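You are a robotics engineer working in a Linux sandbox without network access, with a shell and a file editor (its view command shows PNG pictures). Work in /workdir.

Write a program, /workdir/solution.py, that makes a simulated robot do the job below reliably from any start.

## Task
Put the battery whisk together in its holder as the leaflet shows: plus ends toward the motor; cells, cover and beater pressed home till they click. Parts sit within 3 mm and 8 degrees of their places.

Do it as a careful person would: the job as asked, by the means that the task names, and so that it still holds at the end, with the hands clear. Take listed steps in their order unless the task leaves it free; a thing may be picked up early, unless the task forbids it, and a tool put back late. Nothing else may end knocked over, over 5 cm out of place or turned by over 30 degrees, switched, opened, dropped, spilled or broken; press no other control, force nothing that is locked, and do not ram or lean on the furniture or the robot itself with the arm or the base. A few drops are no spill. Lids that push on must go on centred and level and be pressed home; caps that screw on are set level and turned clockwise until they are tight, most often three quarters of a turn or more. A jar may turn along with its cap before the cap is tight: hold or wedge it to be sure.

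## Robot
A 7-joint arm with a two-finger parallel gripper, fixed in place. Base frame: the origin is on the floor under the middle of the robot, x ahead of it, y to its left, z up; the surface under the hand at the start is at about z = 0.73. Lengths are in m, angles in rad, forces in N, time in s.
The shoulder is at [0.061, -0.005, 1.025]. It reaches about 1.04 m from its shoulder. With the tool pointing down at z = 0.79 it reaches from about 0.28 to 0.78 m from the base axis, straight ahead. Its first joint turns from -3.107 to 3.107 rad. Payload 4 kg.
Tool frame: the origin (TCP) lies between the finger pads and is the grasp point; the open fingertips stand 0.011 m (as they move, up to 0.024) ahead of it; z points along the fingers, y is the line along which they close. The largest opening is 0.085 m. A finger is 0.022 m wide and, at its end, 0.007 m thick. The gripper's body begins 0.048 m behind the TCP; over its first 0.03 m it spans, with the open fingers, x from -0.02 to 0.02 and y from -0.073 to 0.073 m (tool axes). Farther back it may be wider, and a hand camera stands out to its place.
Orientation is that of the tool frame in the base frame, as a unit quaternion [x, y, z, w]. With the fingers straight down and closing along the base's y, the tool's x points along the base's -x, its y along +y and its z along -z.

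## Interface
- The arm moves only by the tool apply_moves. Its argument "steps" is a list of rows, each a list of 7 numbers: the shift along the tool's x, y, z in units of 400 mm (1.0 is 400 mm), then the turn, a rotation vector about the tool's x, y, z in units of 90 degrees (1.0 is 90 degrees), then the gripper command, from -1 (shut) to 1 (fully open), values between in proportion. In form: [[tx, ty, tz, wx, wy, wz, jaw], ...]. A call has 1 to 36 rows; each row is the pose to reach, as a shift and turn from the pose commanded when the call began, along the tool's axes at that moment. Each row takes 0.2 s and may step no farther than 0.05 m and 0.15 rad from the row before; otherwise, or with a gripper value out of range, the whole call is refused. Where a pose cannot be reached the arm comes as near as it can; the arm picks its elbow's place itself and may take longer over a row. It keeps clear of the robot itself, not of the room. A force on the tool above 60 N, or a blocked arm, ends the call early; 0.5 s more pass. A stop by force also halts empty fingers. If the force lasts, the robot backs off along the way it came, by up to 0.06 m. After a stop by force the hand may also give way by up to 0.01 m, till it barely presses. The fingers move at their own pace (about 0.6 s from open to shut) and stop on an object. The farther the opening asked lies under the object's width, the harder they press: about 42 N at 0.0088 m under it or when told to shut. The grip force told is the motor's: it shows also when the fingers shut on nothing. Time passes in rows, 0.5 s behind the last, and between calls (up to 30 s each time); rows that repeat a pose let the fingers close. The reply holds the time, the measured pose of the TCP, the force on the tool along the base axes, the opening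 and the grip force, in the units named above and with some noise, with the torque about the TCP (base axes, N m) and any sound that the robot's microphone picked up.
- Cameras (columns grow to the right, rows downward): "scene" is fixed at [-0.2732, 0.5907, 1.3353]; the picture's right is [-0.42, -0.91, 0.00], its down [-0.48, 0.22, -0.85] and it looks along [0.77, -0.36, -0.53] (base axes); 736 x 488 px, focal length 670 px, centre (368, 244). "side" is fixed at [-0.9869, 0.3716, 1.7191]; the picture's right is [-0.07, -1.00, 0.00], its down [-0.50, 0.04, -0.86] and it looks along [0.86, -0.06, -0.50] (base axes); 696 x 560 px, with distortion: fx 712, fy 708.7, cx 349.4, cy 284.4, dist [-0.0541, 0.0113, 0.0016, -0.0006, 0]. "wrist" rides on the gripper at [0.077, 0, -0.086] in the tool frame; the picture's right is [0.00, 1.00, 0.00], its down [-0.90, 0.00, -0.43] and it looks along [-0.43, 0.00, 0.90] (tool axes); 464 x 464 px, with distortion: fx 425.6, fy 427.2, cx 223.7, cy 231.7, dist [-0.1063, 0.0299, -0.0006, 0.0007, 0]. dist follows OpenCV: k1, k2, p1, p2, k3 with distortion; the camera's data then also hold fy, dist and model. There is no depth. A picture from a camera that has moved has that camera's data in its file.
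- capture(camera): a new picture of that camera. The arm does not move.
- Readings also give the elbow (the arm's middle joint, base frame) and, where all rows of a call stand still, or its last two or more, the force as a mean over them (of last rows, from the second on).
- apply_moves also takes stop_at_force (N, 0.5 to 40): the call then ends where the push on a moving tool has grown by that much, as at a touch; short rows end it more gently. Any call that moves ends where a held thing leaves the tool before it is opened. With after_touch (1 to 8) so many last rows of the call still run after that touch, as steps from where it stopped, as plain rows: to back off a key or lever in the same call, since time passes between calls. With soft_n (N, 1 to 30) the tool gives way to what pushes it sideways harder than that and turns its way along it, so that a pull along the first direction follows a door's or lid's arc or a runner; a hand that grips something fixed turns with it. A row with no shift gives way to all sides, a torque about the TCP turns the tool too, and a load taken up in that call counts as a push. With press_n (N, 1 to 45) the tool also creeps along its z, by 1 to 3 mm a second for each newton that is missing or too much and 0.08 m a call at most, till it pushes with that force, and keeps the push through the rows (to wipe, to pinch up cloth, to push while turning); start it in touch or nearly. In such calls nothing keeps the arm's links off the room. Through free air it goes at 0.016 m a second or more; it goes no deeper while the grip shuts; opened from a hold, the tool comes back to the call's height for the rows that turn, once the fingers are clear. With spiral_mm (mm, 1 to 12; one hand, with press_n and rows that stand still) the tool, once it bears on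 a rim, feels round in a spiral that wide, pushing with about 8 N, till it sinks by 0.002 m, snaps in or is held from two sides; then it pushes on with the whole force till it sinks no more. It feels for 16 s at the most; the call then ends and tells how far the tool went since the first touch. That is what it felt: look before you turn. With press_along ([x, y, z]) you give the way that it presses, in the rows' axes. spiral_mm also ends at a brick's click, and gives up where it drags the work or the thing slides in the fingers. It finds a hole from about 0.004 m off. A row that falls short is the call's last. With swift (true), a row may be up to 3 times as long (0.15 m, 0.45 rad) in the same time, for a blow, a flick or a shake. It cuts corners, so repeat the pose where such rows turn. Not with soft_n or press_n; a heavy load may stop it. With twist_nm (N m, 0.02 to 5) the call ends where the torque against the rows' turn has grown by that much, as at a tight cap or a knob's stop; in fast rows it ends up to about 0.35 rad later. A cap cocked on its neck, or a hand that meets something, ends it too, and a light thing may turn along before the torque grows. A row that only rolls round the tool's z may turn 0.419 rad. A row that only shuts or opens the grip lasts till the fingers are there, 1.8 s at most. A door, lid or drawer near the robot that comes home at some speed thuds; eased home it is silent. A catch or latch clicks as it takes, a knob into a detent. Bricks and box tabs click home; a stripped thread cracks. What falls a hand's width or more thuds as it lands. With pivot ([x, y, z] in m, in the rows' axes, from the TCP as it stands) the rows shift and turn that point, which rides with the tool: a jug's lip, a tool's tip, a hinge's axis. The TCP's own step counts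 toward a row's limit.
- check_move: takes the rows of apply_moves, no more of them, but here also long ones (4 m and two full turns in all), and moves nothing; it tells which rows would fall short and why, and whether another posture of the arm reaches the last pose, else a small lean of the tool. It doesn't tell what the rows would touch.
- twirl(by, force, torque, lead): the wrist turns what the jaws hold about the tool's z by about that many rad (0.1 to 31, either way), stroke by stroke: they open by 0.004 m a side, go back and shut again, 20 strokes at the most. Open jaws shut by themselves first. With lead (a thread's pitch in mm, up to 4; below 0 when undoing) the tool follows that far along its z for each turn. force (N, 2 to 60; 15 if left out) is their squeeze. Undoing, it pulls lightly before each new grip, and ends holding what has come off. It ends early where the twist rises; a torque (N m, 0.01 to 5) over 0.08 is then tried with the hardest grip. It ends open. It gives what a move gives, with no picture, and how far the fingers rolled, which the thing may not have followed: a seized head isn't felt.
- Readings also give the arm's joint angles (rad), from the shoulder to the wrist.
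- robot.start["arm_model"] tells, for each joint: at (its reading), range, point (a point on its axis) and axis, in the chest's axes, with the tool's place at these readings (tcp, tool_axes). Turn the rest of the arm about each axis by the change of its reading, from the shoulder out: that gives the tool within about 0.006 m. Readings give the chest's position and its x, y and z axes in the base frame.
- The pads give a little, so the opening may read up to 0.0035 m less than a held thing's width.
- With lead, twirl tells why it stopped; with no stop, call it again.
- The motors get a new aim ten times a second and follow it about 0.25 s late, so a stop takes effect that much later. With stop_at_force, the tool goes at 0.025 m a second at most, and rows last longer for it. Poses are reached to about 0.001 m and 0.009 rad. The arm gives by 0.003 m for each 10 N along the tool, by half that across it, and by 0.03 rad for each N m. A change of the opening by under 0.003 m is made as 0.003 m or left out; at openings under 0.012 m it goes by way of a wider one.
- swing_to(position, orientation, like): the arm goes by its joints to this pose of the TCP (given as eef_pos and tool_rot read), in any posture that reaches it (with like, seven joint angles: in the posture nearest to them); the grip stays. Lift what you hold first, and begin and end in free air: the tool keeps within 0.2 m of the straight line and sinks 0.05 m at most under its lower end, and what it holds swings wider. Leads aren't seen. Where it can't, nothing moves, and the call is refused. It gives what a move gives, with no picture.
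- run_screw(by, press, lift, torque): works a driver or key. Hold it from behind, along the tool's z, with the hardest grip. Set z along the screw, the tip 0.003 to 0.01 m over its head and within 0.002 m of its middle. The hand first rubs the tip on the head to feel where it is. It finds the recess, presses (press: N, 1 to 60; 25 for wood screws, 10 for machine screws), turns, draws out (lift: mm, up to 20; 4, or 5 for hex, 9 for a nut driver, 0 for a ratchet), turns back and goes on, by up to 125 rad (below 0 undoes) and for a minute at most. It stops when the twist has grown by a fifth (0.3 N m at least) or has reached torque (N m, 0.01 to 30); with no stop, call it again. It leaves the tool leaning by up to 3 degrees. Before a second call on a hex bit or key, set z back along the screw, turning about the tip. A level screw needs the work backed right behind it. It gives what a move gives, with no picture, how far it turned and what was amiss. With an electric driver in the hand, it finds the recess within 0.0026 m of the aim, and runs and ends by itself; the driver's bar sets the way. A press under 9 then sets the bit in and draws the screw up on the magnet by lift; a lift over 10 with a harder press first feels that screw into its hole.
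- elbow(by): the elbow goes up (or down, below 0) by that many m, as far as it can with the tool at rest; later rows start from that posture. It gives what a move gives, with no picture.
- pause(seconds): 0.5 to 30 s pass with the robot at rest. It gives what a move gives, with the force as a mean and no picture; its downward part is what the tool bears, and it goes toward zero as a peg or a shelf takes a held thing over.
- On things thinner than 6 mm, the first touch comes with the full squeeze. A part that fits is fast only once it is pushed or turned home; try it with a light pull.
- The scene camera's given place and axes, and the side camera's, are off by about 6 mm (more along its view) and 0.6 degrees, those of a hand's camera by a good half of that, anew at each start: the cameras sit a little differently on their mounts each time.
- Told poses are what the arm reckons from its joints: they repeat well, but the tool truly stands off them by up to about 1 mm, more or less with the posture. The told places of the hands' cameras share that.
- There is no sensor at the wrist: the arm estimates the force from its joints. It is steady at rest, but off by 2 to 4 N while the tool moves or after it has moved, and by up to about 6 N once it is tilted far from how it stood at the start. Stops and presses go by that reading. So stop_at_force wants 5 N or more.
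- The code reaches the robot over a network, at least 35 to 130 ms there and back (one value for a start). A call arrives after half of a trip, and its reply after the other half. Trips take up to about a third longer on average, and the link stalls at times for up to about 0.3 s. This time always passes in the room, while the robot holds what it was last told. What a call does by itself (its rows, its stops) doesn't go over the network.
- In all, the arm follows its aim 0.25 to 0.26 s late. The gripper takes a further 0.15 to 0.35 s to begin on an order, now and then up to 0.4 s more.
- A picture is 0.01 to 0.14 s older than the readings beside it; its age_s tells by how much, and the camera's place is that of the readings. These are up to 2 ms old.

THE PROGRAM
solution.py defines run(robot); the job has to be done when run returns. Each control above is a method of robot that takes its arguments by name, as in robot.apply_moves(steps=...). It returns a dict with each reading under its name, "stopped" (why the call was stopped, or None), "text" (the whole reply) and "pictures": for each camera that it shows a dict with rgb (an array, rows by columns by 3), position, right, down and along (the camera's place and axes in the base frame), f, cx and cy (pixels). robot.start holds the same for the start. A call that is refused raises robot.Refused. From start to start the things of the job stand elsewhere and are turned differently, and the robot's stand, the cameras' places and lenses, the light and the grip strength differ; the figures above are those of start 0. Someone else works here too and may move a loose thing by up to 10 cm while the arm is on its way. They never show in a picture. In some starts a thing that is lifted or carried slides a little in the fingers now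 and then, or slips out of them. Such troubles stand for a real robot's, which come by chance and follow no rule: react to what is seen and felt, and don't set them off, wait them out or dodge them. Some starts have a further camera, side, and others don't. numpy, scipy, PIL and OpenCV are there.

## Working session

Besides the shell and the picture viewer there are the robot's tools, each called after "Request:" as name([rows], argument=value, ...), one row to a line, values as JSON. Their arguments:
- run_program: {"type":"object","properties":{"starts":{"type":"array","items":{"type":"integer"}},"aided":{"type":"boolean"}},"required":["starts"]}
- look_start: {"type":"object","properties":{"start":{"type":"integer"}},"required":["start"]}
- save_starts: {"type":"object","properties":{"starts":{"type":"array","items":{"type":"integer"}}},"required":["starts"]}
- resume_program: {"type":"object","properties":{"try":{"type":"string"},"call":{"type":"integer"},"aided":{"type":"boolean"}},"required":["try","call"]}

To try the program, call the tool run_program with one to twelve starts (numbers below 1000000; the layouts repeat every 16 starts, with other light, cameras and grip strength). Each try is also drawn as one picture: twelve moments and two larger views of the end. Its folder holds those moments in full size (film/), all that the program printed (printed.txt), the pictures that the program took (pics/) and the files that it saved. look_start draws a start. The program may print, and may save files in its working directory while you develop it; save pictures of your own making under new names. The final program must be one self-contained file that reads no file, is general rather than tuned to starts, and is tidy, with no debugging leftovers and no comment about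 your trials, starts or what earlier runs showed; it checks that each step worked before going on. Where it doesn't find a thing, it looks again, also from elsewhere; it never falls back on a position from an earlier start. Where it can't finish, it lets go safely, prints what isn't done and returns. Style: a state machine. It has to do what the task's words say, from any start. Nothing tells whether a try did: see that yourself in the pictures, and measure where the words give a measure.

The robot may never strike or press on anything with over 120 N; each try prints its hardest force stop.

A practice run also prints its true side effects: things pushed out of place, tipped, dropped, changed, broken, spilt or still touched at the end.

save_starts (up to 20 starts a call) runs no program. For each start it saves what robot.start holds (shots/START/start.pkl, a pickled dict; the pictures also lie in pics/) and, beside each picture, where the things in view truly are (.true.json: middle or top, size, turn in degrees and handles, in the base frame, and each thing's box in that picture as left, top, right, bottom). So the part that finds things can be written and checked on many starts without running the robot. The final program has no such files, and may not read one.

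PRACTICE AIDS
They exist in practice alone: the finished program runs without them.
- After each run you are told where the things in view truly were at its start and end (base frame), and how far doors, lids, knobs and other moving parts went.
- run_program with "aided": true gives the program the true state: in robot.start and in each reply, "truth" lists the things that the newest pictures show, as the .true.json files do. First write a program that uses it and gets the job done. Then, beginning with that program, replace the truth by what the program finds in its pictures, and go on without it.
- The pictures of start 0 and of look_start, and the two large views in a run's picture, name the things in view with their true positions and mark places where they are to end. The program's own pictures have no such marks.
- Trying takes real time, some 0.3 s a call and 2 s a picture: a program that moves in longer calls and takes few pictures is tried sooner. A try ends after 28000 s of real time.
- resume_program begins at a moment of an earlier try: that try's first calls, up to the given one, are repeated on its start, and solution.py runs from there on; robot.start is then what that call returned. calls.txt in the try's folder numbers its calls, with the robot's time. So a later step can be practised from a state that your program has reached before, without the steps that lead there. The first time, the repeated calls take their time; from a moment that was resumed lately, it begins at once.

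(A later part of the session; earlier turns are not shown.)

```bash
cd /workdir; mkdir -p dev; cat > dev/base.py <<'E'
import numpy as np, math, pickle
from scipy.spatial.transform import Rotation as Rot
import cv2

CAM_P = np.array([0.077, 0, -0.086])
CAM_A = np.array([-0.4294, 0, 0.9031])

def down(yaw):
    """tool pointing down, tool x along direction yaw (rad)"""
    x = np.array([math.cos(yaw), math.sin(yaw), 0]); z = np.array([0, 0, -1.0])
    return np.column_stack([x, np.cross(z, x), z])

class Arm:
    def __init__(s, robot):
        s.r = robot; s.last = robot.start
        s.p = np.array(robot.start['eef_pos']); s.R = Rot.from_quat(robot.start['tool_rot']).as_matrix()
        s.jaw = 1.0; s.n = 0
    def row(s, p, R, jaw):
        return list(s.R.T @ (p - s.p) / 0.4) + list(Rot.from_matrix(s.R.T @ R).as_rotvec() / (math.pi / 2)) + [jaw]
    def go(s, p=None, R=None, gap=None, step=0.045, hold=0, **kw):
        p = s.p if p is None else np.array(p, float); R = s.R if R is None else R
        if gap is not None: s.jaw = gap / 0.085 * 2 - 1
        while True:
            rv = Rot.from_matrix(s.R.T @ R).as_rotvec()
            n = max(1, math.ceil(np.linalg.norm(p - s.p) / step), math.ceil(np.linalg.norm(rv) / 0.14))
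            m = min(n, 36 - hold)
            poses = [(s.p + (p - s.p) * k / n, s.R @ Rot.from_rotvec(rv * k / n).as_matrix()) for k in range(1, m + 1)]
            if m == n: poses += [poses[-1]] * hold
            o = s.r.apply_moves(steps=[[float(v) for v in s.row(a, b, s.jaw)] for a, b in poses], **kw)
            s.last = o
            if o['stopped'] or 'press_n' in kw:
                s.p = np.array(o['eef_pos']); s.R = Rot.from_quat(o['tool_rot']).as_matrix()
                return o
            s.p, s.R = poses[-1]
            if m == n: return o
    def cam_at(s, target, along, right, dist):
        along = np.array(along, float); along /= np.linalg.norm(along)
        right = np.array(right, float); right -= along * (right @ along); right /= np.linalg.norm(right)
        Rc = np.column_stack([right, np.cross(along, right), along])
        Ct = np.column_stack([[0, 1, 0], np.cross(CAM_A, [0, 1, 0]), CAM_A])
        R = Rc @ Ct.T
        return np.array(target) - along * dist - R @ CAM_P, R
    def snap(s, name, cam='wrist'):
        o = s.r.capture(camera=cam)
        pic = o['pictures'][cam]
        pickle.dump({'pic': pic, 'truth': o.get('truth'), 'p': o['eef_pos'], 'q': o['tool_rot'], 'gap': o['finger_gap']}, open(f'{name}.pkl', 'wb'))
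        cv2.imwrite(f'{name}.png', pic['rgb'][:, :, ::-1])
        return o
E
cat > dev/e1.py <<'E'
def run(robot):
    a = Arm(robot)
    print(robot.start.keys())
    print(robot.start.get('truth'))
    yaw = math.radians(-43)
    u = np.array([math.cos(yaw), math.sin(yaw), 0]); v = np.array([-u[1], u[0], 0])
    c = np.array([0.596, 0.582, 0.863])
    up = v * 0.193 + np.array([0, 0, 0.265]); up /= np.linalg.norm(up)
    nrm = np.cross(u, up)
    print(nrm)
    o = a.go([0.40, 0.36, 1.05], down(yaw - math.pi / 2))
    print(o['text']); print(o.keys(), o['pictures'].keys())
    al = -nrm + np.array([0, 0, -0.45])
    p, R = a.cam_at(c, al, u, 0.40)
    o = a.go(p, R); print(o['text'])
    a.snap('leaf_all')
    k = 0
    for j in (1, 0, -1):
        for i in ((-1, 0, 1) if j else (1, 0, -1)):
            t = c + u * i * 0.135 + up * (j * 0.092 - 0.015)
            p, R = a.cam_at(t, al, u, 0.165)
            o = a.go(p, R); print(i, j, o['stopped'], np.round(p, 3), o['eef_pos'])
            a.snap(f'leaf_{1-j}_{i+1}')
    a.go(a.p + nrm * 0.1)
    # shell close-ups
    yaw = math.radians(-45)
    u = np.array([math.cos(yaw), math.sin(yaw), 0]); v = np.array([-u[1], u[0], 0])
    s = np.array([0.439, 0.374, 0.76])
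    p, R = a.cam_at(s, [0, 0, -1], u, 0.25)
    a.go(p, R); a.snap('shell_all')
    for i in (-1, 0, 1):
        p, R = a.cam_at(s + u * i * 0.055, [0, 0, -1], u, 0.16)
        o = a.go(p, R); print(o['stopped'], np.round(p, 3), o['eef_pos']); a.snap(f'shell_{i+1}')
    a.go(a.p + [0, 0, 0.1])
E
cat dev/base.py dev/e1.py > solution.py
```

```text
(no output)
```

Request:
run_program(starts=[0], aided=true)

```text
start 0: the program crashed; ended at 4 s after 3 calls; force stops 0; side effects: none; picture: runs/002_start0/film.png
truly, at the start (base frame, m): spring contact middle [0.456, 0.53, 0.738], turned -67.0 degrees; switch block middle [0.431, 0.32, 0.736], turned 158.0 degrees; motor middle [0.578, 0.219, 0.738], turned 147.0 degrees; cell middle [0.379, 0.182, 0.737], turned -160.0 degrees; cell middle [0.422, 0.151, 0.737], turned 45.0 degrees; whisk cover middle [0.389, 0.525, 0.738], turned 133.0 degrees; beater middle [0.619, 0.334, 0.752], turned -141.0 degrees; whisk shell middle [0.439, 0.374, 0.759], turned -45.0 degrees; cell board middle [0.357, 0.319, 0.737], turned -47.0 degrees; notched rest middle [0.604, 0.346, 0.741], turned -38.0 degrees; leaflet middle [0.596, 0.582, 0.863], turned -43.0 degrees; hopper cover middle [0.707, -0.014, 0.741], turned 135.0 degrees; mill hopper middle [0.799, 0.078, 0.751], turned 135.0 degrees
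truly, at the end (base frame, m): spring contact middle [0.456, 0.53, 0.738], turned -67.0 degrees; switch block middle [0.431, 0.32, 0.736], turned 158.0 degrees; motor middle [0.578, 0.219, 0.738], turned 147.0 degrees; cell middle [0.379, 0.182, 0.737], turned -160.0 degrees; cell middle [0.422, 0.151, 0.737], turned 45.0 degrees; whisk cover middle [0.389, 0.525, 0.738], turned 133.0 degrees; beater middle [0.619, 0.334, 0.752], turned -141.0 degrees; whisk shell middle [0.439, 0.374, 0.759], turned -45.0 degrees; cell board middle [0.357, 0.319, 0.737], turned -47.0 degrees; leaflet middle [0.596, 0.582, 0.863], turned -43.0 degrees; notched rest middle [0.604, 0.346, 0.741], turned -38.0 degrees
'tilt': 0, 'foot_top_z': [0.73, 0.744]}, {'name': 'notched rest', 'centre': [0.604, 0.346, 0.741], 'size': [0.097, 0.03, 0.023], 'yaw': -38.0, 'tilt': 0, 'foot_top_z': [0.73, 0.753]}, {'name': 'leaflet', 'centre': [0.596, 0.582, 0.863], 'size': [0.42, 0.193, 0.265], 'yaw': -43.0, 'tilt': 0, 'foot_top_z': [0.73, 0.995]}, {'name': 'hopper cover', 'centre': [0.707, -0.014, 0.741], 'size': [0.091, 0.091, 0.022], 'yaw': 135.0, 'tilt': 0, 'foot_top_z': [0.73, 0.752]}, {'name': 'mill hopper', 'centre': [0.799, 0.078, 0.751], 'size': [0.091, 0.091, 0.042], 'yaw': 135.0, 'tilt': 0, 'foot_top_z': [0.73, 0.772]}]
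[-0.55128668 -0.59118258  0.58871568]
t: 1.8
eef_pos: [0.4002, 0.3606, 1.0495]
tool_rot: [-0.4, 0.917, 0.0, 0.001]
ft_force: [-0.1, -1.4, -1.4]
moment: [0.15, -0.01, -0.1]
finger_gap: 0.0851
finger_force: 0.1
joint angles: [0.407, 0.55, -0.728, 1.241, 0.356, 1.477, 2.873]
elbow: [0.261, 0.0791, 1.3861]
joints allow a turn about the tool's z of: [6.283, -0.698]
chest position: [-0.0, 0.0001, 1.0249]
chest axes: [[1.0, 0.0, 0.0], [0.0, 1.0, 0.0], [0.0, 0.0, 1.0]]
dict_keys(['stopped', 'text', 't', 'eef_pos', 'tool_rot', 'ft_force', 'moment', 'finger_gap', 'finger_force', 'joint angles', 'elbow', "joints allow a turn about the tool's z of", 'chest position', 'chest axes', 'truth', 'pictures']) dict_keys([])
t: 4.1
eef_pos: [0.4176, 0.3826, 1.0566]
tool_rot: [0.719, -0.649, 0.228, -0.1]
ft_force: [-2.0, -0.2, -2.1]
moment: [-0.06, -0.4, -0.04]
finger_gap: 0.0851
finger_force: 0.1
joint angles: [0.45, 0.993, -1.676, 1.365, 1.461, 2.049, 3.063]
elbow: [0.38, 0.14, 1.26]
out of reach, approached as far as the arm can: row 8 (row 8: joint 6, 7 at its end (1 is at the shoulder); short by 0.004 m and 0.105 rad)
joints allow a turn about the tool's z of: [6.283, 0.0]
chest position: [-0.0, 0.0001, 1.0249]
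chest axes: [[1.0, 0.0, 0.0], [0.0, 1.0, 0.0], [0.0, 0.0, 1.0]]
Traceback (most recent call last):
  File "solution.py", line 64, in run
    a.snap('leaf_all')
    ~~~~~~^^^^^^^^^^^^
  File "solution.py", line 46, in snap
    pickle.dump({'pic': pic, 'truth': o.get('truth'), 'p': o['eef_pos'], 'q': o['tool_rot'], 'gap': o['finger_gap']}, open(f'{name}.pkl', 'wb'))
                                                           ~^^^^^^^^^^^
KeyError: 'eef_pos'
```

```bash
cd /workdir; sed -i "s/'p': o\['eef_pos'\], 'q': o\['tool_rot'\], 'gap': o\['finger_gap'\]/'p': s.last['eef_pos'], 'q': s.last['tool_rot'], 'gap': s.last['finger_gap'], 'keys': list(o.keys()), 'text': o['text']/" dev/base.py
sed -i 's/al, u, /al, -u, /; s/\[0, 0, -1\], u,/[0, 0, -1], -u,/; /print(robot.start/d' dev/e1.py
cat dev/base.py dev/e1.py > solution.py; cat runs/002_start0/calls.txt; ls runs/002_start0
```

```text
1 1.8 s apply_moves
2 4.1 s apply_moves
3 4.1 s capture
calls.txt
film
film.png
pics
printed.txt
solution.py
```

Request:
run_program(starts=[0], aided=true)

```text
start 0: the program ran to its end; ended at 25 s after 31 calls; force stops 0; side effects: none; picture: runs/003_start0/film.png
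truly, at the start (base frame, m): spring contact middle [0.456, 0.53, 0.738], turned -67.0 degrees; switch block middle [0.431, 0.32, 0.736], turned 158.0 degrees; motor middle [0.578, 0.219, 0.738], turned 147.0 degrees; cell middle [0.379, 0.182, 0.737], turned -160.0 degrees; cell middle [0.422, 0.151, 0.737], turned 45.0 degrees; whisk cover middle [0.389, 0.525, 0.738], turned 133.0 degrees; beater middle [0.619, 0.334, 0.752], turned -141.0 degrees; whisk shell middle [0.439, 0.374, 0.759], turned -45.0 degrees; cell board middle [0.357, 0.319, 0.737], turned -47.0 degrees; notched rest middle [0.604, 0.346, 0.741], turned -38.0 degrees; leaflet middle [0.596, 0.582, 0.863], turned -43.0 degrees; hopper cover middle [0.707, -0.014, 0.741], turned 135.0 degrees; mill hopper middle [0.799, 0.078, 0.751], turned 135.0 degrees
truly, at the end (base frame, m): spring contact middle [0.456, 0.53, 0.738], turned -67.0 degrees; switch block middle [0.431, 0.32, 0.736], turned 158.0 degrees; motor middle [0.578, 0.219, 0.738], turned 147.0 degrees; cell middle [0.379, 0.182, 0.737], turned -160.0 degrees; cell middle [0.422, 0.151, 0.737], turned 45.0 degrees; whisk cover middle [0.389, 0.525, 0.738], turned 133.0 degrees; beater middle [0.619, 0.334, 0.752], turned -141.0 degrees; whisk shell middle [0.439, 0.374, 0.759], turned -45.0 degrees; cell board middle [0.357, 0.319, 0.737], turned -47.0 degrees; notched rest middle [0.604, 0.346, 0.741], turned -38.0 degrees; leaflet middle [0.596, 0.582, 0.863], turned -43.0 degrees
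[-0.55128668 -0.59118258  0.58871568]
t: 1.8
eef_pos: [0.4, 0.3599, 1.0499]
tool_rot: [-0.4, 0.916, 0.0, 0.0]
ft_force: [0.3, -1.5, -1.4]
moment: [0.13, 0.05, -0.1]
finger_gap: 0.0851
finger_force: 0.1
joint angles: [0.407, 0.548, -0.73, 1.241, 0.356, 1.478, 2.875]
elbow: [0.261, 0.0791, 1.3861]
joints allow a turn about the tool's z of: [6.283, -0.698]
chest position: [-0.0, 0.0001, 1.0249]
chest axes: [[1.0, 0.0, 0.0], [0.0, 1.0, 0.0], [0.0, 0.0, 1.0]]
dict_keys(['stopped', 'text', 't', 'eef_pos', 'tool_rot', 'ft_force', 'moment', 'finger_gap', 'finger_force', 'joint angles', 'elbow', "joints allow a turn about the tool's z of", 'chest position', 'chest axes', 'truth', 'pictures']) dict_keys([])
t: 3.3
eef_pos: [0.4923, 0.4712, 1.1116]
tool_rot: [-0.395, 0.912, 0.042, 0.101]
ft_force: [0.6, -2.9, -1.6]
moment: [0.39, 0.02, -0.07]
finger_gap: 0.0851
finger_force: 0.1
joint angles: [0.62, 0.747, -0.668, 0.677, 0.496, 1.599, 2.936]
elbow: [0.294, 0.159, 1.336]
joints allow a turn about the tool's z of: [6.283, -0.175]
chest position: [-0.0, 0.0001, 1.0249]
chest axes: [[1.0, 0.0, 0.0], [0.0, 1.0, 0.0], [0.0, 0.0, 1.0]]
-1 1 None [0.523 0.702 0.988] [0.5046, 0.5657, 1.0607]
0 1 None [0.622 0.61  0.988] [0.5849, 0.4878, 1.0591]
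1 1 None [0.72  0.518 0.988] [0.5998, 0.4714, 1.0588]
1 0 None [0.684 0.478 0.914] [0.5633, 0.4324, 0.9833]
0 0 None [0.585 0.57  0.914] [0.4659, 0.5253, 0.9832]
-1 0 None [0.486 0.662 0.914] [0.3682, 0.6177, 0.9833]
-1 -1 None [0.449 0.622 0.839] [0.3313, 0.579, 0.9077]
0 -1 None [0.548 0.53  0.839] [0.4294, 0.4863, 0.9081]
1 -1 None [0.647 0.438 0.839] [0.5278, 0.394, 0.9075]
None [0.423 0.436 0.809] [0.3042, 0.3931, 0.8753]
None [0.462 0.397 0.809] [0.3433, 0.3538, 0.8752]
None [0.501 0.358 0.809] [0.3822, 0.3152, 0.875]
```

```bash
cd /workdir/runs/003_start0; ls . pics; python3 -c "
import cv2, numpy as np, pickle
ims=[[cv2.imread(f'leaf_{j}_{i}.png')[::-1,::-1] for i in range(3)] for j in range(3)]
cv2.imwrite('/workdir/view/leaf.png',np.vstack([np.hstack(r) for r in ims]))
d=pickle.load(open('leaf_all.pkl','rb')); print(d['keys'],d['text'])
"
```

```text
.:
calls.txt
film
film.png
leaf_0_0.pkl
leaf_0_0.png
leaf_0_1.pkl
leaf_0_1.png
leaf_0_2.pkl
leaf_0_2.png
leaf_1_0.pkl
leaf_1_0.png
leaf_1_1.pkl
leaf_1_1.png
leaf_1_2.pkl
leaf_1_2.png
leaf_2_0.pkl
leaf_2_0.png
leaf_2_1.pkl
leaf_2_1.png
leaf_2_2.pkl
leaf_2_2.png
leaf_all.pkl
leaf_all.png
pics
printed.txt
shell_0.pkl
shell_0.png
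shell_1.pkl
shell_1.png
shell_2.pkl
shell_2.png
shell_all.pkl
shell_all.png
solution.py

pics:
000_scene.json
000_scene.png
000_side.json
000_side.png
000_wrist.json
000_wrist.png
003_wrist.json
003_wrist.png
005_wrist.json
005_wrist.png
008_wrist.json
008_wrist.png
010_wrist.json
010_wrist.png
013_wrist.json
013_wrist.png
015_wrist.json
015_wrist.png
017_wrist.json
017_wrist.png
019_wrist.json
019_wrist.png
022_wrist.json
022_wrist.png
024_wrist.json
024_wrist.png
027_wrist.json
027_wrist.png
030_wrist.json
030_wrist.png
032_wrist.json
032_wrist.png
034_wrist.json
034_wrist.png
['stopped', 'text', 'taken', 'truth', 'pictures'] taken
```

View /workdir/view/leaf.png

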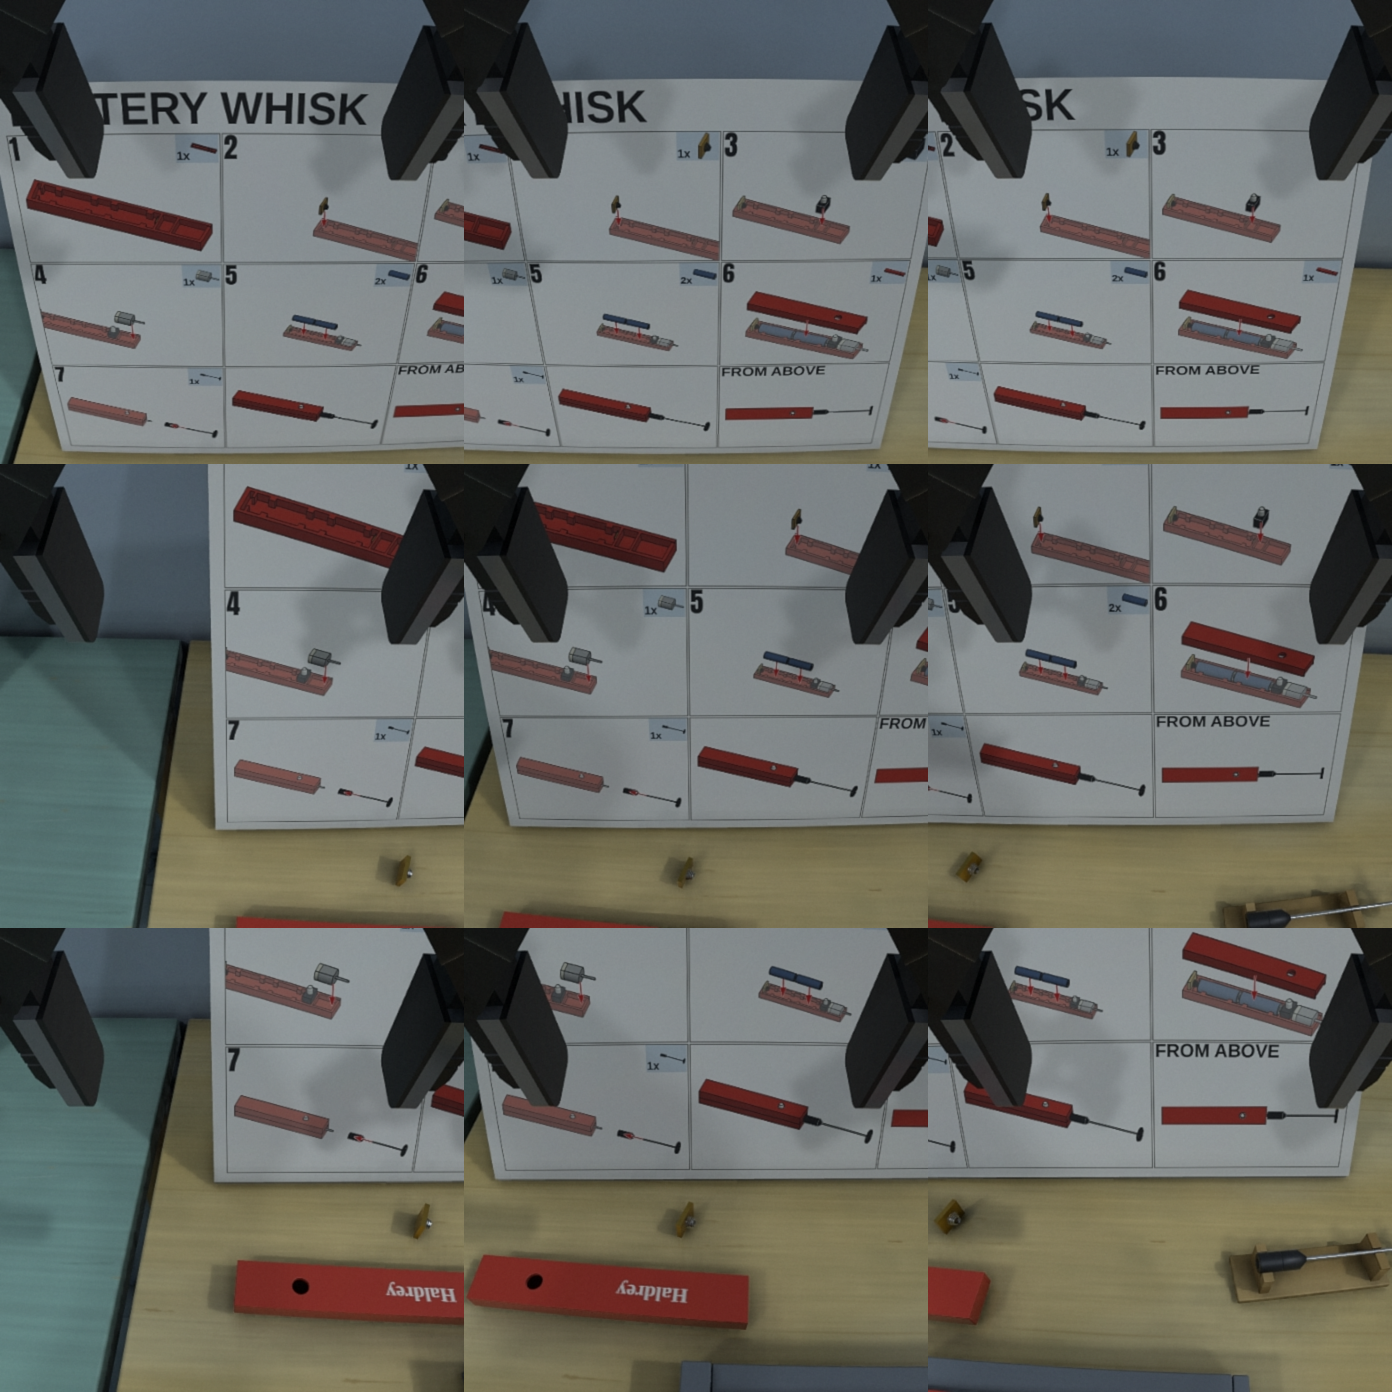

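```bash
cd /workdir; python3 - <<'E'
s=open('dev/base.py').read()
s=s.replace("""            if o['stopped'] or 'press_n' in kw:""","""            if 'out of reach' in o['text']: print('OOR', [l for l in o['text'].split('\\n') if 'out of reach' in l])
            if o['stopped'] or 'press_n' in kw or 'out of reach' in o['text']:""")
open('dev/base.py','w').write(s)
E
cat > dev/e2.py <<'E'
def run(robot):
    a = Arm(robot)
    yaw = math.radians(-43)
    u = np.array([math.cos(yaw), math.sin(yaw), 0]); v = np.array([-u[1], u[0], 0])
    c = np.array([0.596, 0.582, 0.863])
    up = v * 0.193 + np.array([0, 0, 0.265]); up /= np.linalg.norm(up)
    nrm = np.cross(u, up)
    o = a.go([0.40, 0.36, 1.0], down(yaw - math.pi / 2))
    al = -nrm
    for nm, i, j in (('p1',-1,1),('p2', 0, 1), ('p3', 1, 1), ('p6', 1, 0), ('p5', 0, 0), ('p4', -1, 0), ('p7', -1, -1), ('p8', 0, -1),('p9', 1, -1)):
        t = c + u * i * 0.135 + up * (j * 0.092 - 0.02)
        p, R = a.cam_at(t, al+np.array([0,0,-0.1]), -u, 0.16)
        o = a.go(p, R); print(i, j, o['stopped'], np.round(p, 3), o['eef_pos'], o['joint angles'])
        a.snap(f'leaf_{nm}')
    a.go(a.p + nrm * 0.1)
    yaw = math.radians(-45)
    u = np.array([math.cos(yaw), math.sin(yaw), 0]); v = np.array([-u[1], u[0], 0])
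    s = np.array([0.439, 0.374, 0.76])
    p, R = a.cam_at(s, [0, 0, -1], -u, 0.22)
    a.go(p, R); a.snap('shell_all')
    for i in (-1, 0, 1):
        p, R = a.cam_at(s + u * i * 0.055, [0, 0, -1], -u, 0.15)
        o = a.go(p, R); print(o['stopped'], np.round(p, 4), o['eef_pos'], o['joint angles']);
        for k in range(3):
            o = robot.pause(seconds=0.5); print(o['eef_pos'], o['tool_rot'], o['ft_force'])
        a.snap(f'shell_{i+1}')
    a.go(a.p + [0, 0, 0.1])
E
cat dev/base.py dev/e2.py > solution.py
```

```text
(no output)
```

Request:
run_program(starts=[0])

```text
start 0: the program ran to its end; ended at 38 s after 38 calls; force stops 0; side effects: none; picture: runs/004_start0/film.png
truly, at the start (base frame, m): spring contact middle [0.456, 0.53, 0.738], turned -67.0 degrees; switch block middle [0.431, 0.32, 0.736], turned 158.0 degrees; motor middle [0.578, 0.219, 0.738], turned 147.0 degrees; cell middle [0.379, 0.182, 0.737], turned -160.0 degrees; cell middle [0.422, 0.151, 0.737], turned 45.0 degrees; whisk cover middle [0.389, 0.525, 0.738], turned 133.0 degrees; beater middle [0.619, 0.334, 0.752], turned -141.0 degrees; whisk shell middle [0.439, 0.374, 0.759], turned -45.0 degrees; cell board middle [0.357, 0.319, 0.737], turned -47.0 degrees; notched rest middle [0.604, 0.346, 0.741], turned -38.0 degrees; leaflet middle [0.596, 0.582, 0.863], turned -43.0 degrees; hopper cover middle [0.707, -0.014, 0.741], turned 135.0 degrees; mill hopper middle [0.799, 0.078, 0.751], turned 135.0 degrees
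truly, at the end (base frame, m): spring contact middle [0.456, 0.53, 0.738], turned -67.0 degrees; switch block middle [0.431, 0.32, 0.736], turned 158.0 degrees; motor middle [0.578, 0.219, 0.738], turned 147.0 degrees; cell middle [0.379, 0.182, 0.737], turned -160.0 degrees; cell middle [0.422, 0.151, 0.737], turned 45.0 degrees; whisk cover middle [0.389, 0.525, 0.738], turned 133.0 degrees; beater middle [0.619, 0.334, 0.752], turned -141.0 degrees; whisk shell middle [0.439, 0.374, 0.759], turned -45.0 degrees; notched rest middle [0.604, 0.346, 0.741], turned -38.0 degrees; cell board middle [0.357, 0.319, 0.737], turned -47.0 degrees; leaflet middle [0.596, 0.582, 0.863], turned -43.0 degrees; mill hopper middle [0.799, 0.078, 0.751], turned 135.0 degrees
OOR ['out of reach, approached as far as the arm can: row 8 (row 8: joint 4 at its end (1 is at the shoulder); short by 0.011 m and 0.0 rad)']
-1 1 None [0.515 0.693 0.978] [0.5104, 0.6831, 0.9776] [1.007, 1.237, -0.532, 0.044, 0.607, 1.463, 2.939]
0 1 None [0.614 0.601 0.978] [0.6152, 0.6009, 0.9798] [0.775, 1.176, -0.56, 0.202, 0.546, 1.372, 3.081]
OOR ['out of reach, approached as far as the arm can: row 2 (row 2: joint 7 at its end (1 is at the shoulder); short by 0.023 m and 0.0 rad)']
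1 1 None [0.712 0.509 0.978] [0.6622, 0.5532, 0.9783] [0.648, 1.278, -1.761, 0.23, 1.717, 1.475, 3.075]
1 0 None [0.676 0.469 0.904] [0.6753, 0.4698, 0.9027] [0.279, 1.412, -1.778, 0.848, 1.721, 1.426, 2.824]
0 0 None [0.577 0.561 0.904] [0.5763, 0.562, 0.9031] [0.456, 1.393, -1.735, 0.925, 1.759, 1.45, 2.574]
-1 0 None [0.478 0.653 0.904] [0.4782, 0.6541, 0.9026] [0.702, 1.381, -1.693, 0.824, 1.794, 1.47, 2.431]
-1 -1 None [0.441 0.614 0.829] [0.4417, 0.6148, 0.8282] [0.572, 1.478, -1.648, 1.201, 1.864, 1.431, 2.175]
0 -1 None [0.54  0.522 0.829] [0.5398, 0.5223, 0.8281] [0.316, 1.492, -1.681, 1.278, 1.827, 1.395, 2.354]
1 -1 None [0.639 0.43  0.829] [0.6394, 0.4303, 0.8288] [0.117, 1.513, -1.717, 1.208, 1.777, 1.356, 2.627]
None [0.4232 0.4359 0.7993] [0.4244, 0.436, 0.7979] [0.632, 1.436, -1.272, 0.585, 1.072, 1.927, 2.714]
[0.4249, 0.4358, 0.7981] [-0.374, 0.902, -0.084, -0.201] [2.5, -3.2, -1.5]
[0.4249, 0.4358, 0.7981] [-0.374, 0.902, -0.084, -0.201] [2.4, -3.2, -1.4]
[0.4249, 0.4358, 0.7981] [-0.374, 0.902, -0.084, -0.201] [2.4, -3.2, -1.5]
None [0.4621 0.3971 0.7993] [0.4629, 0.3976, 0.7979] [0.546, 1.428, -1.25, 0.602, 1.08, 1.927, 2.789]
[0.463, 0.3976, 0.798] [-0.374, 0.902, -0.084, -0.201] [-0.6, -1.0, -1.0]
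[0.463, 0.3976, 0.798] [-0.374, 0.902, -0.084, -0.201] [-0.7, -0.8, -1.1]
[0.463, 0.3976, 0.798] [-0.374, 0.902, -0.084, -0.201] [-0.6, -1.0, -1.0]
None [0.5009 0.3582 0.7993] [0.501, 0.3589, 0.7977] [0.475, 1.435, -1.26, 0.585, 1.124, 1.944, 2.882]
[0.5012, 0.3589, 0.798] [-0.374, 0.902, -0.084, -0.201] [1.4, -0.5, 0.0]
[0.5011, 0.3589, 0.7979] [-0.374, 0.902, -0.084, -0.201] [1.4, -0.7, 0.0]
[0.5011, 0.3589, 0.7979] [-0.374, 0.902, -0.084, -0.201] [1.3, -0.5, -0.1]
```

```bash
cd /workdir/runs/004_start0; python3 -c "
import cv2, numpy as np, pickle
def L(n): 
    im=cv2.imread(n)[::-1,::-1]
    return cv2.resize(im[110:370,60:440],None,fx=2,fy=2,interpolation=cv2.INTER_CUBIC)
ims=[[L(f'leaf_p{k}.png') for k in r] for r in ((1,2),(4,5),(6,7))]
cv2.imwrite('/workdir/view/leaf.png',np.clip(np.vstack([np.hstack(r) for r in ims])*1.4,0,255).astype(np.uint8))
ims=[cv2.resize(cv2.imread(f'shell_{k}.png')[::-1,::-1][130:340],None,fx=3,fy=3,interpolation=cv2.INTER_CUBIC) for k in (0,2)]
cv2.imwrite('/workdir/view/shell.png',np.clip(np.vstack(ims)*1.5,0,255).astype(np.uint8))
"
```

```text
(no output)
```

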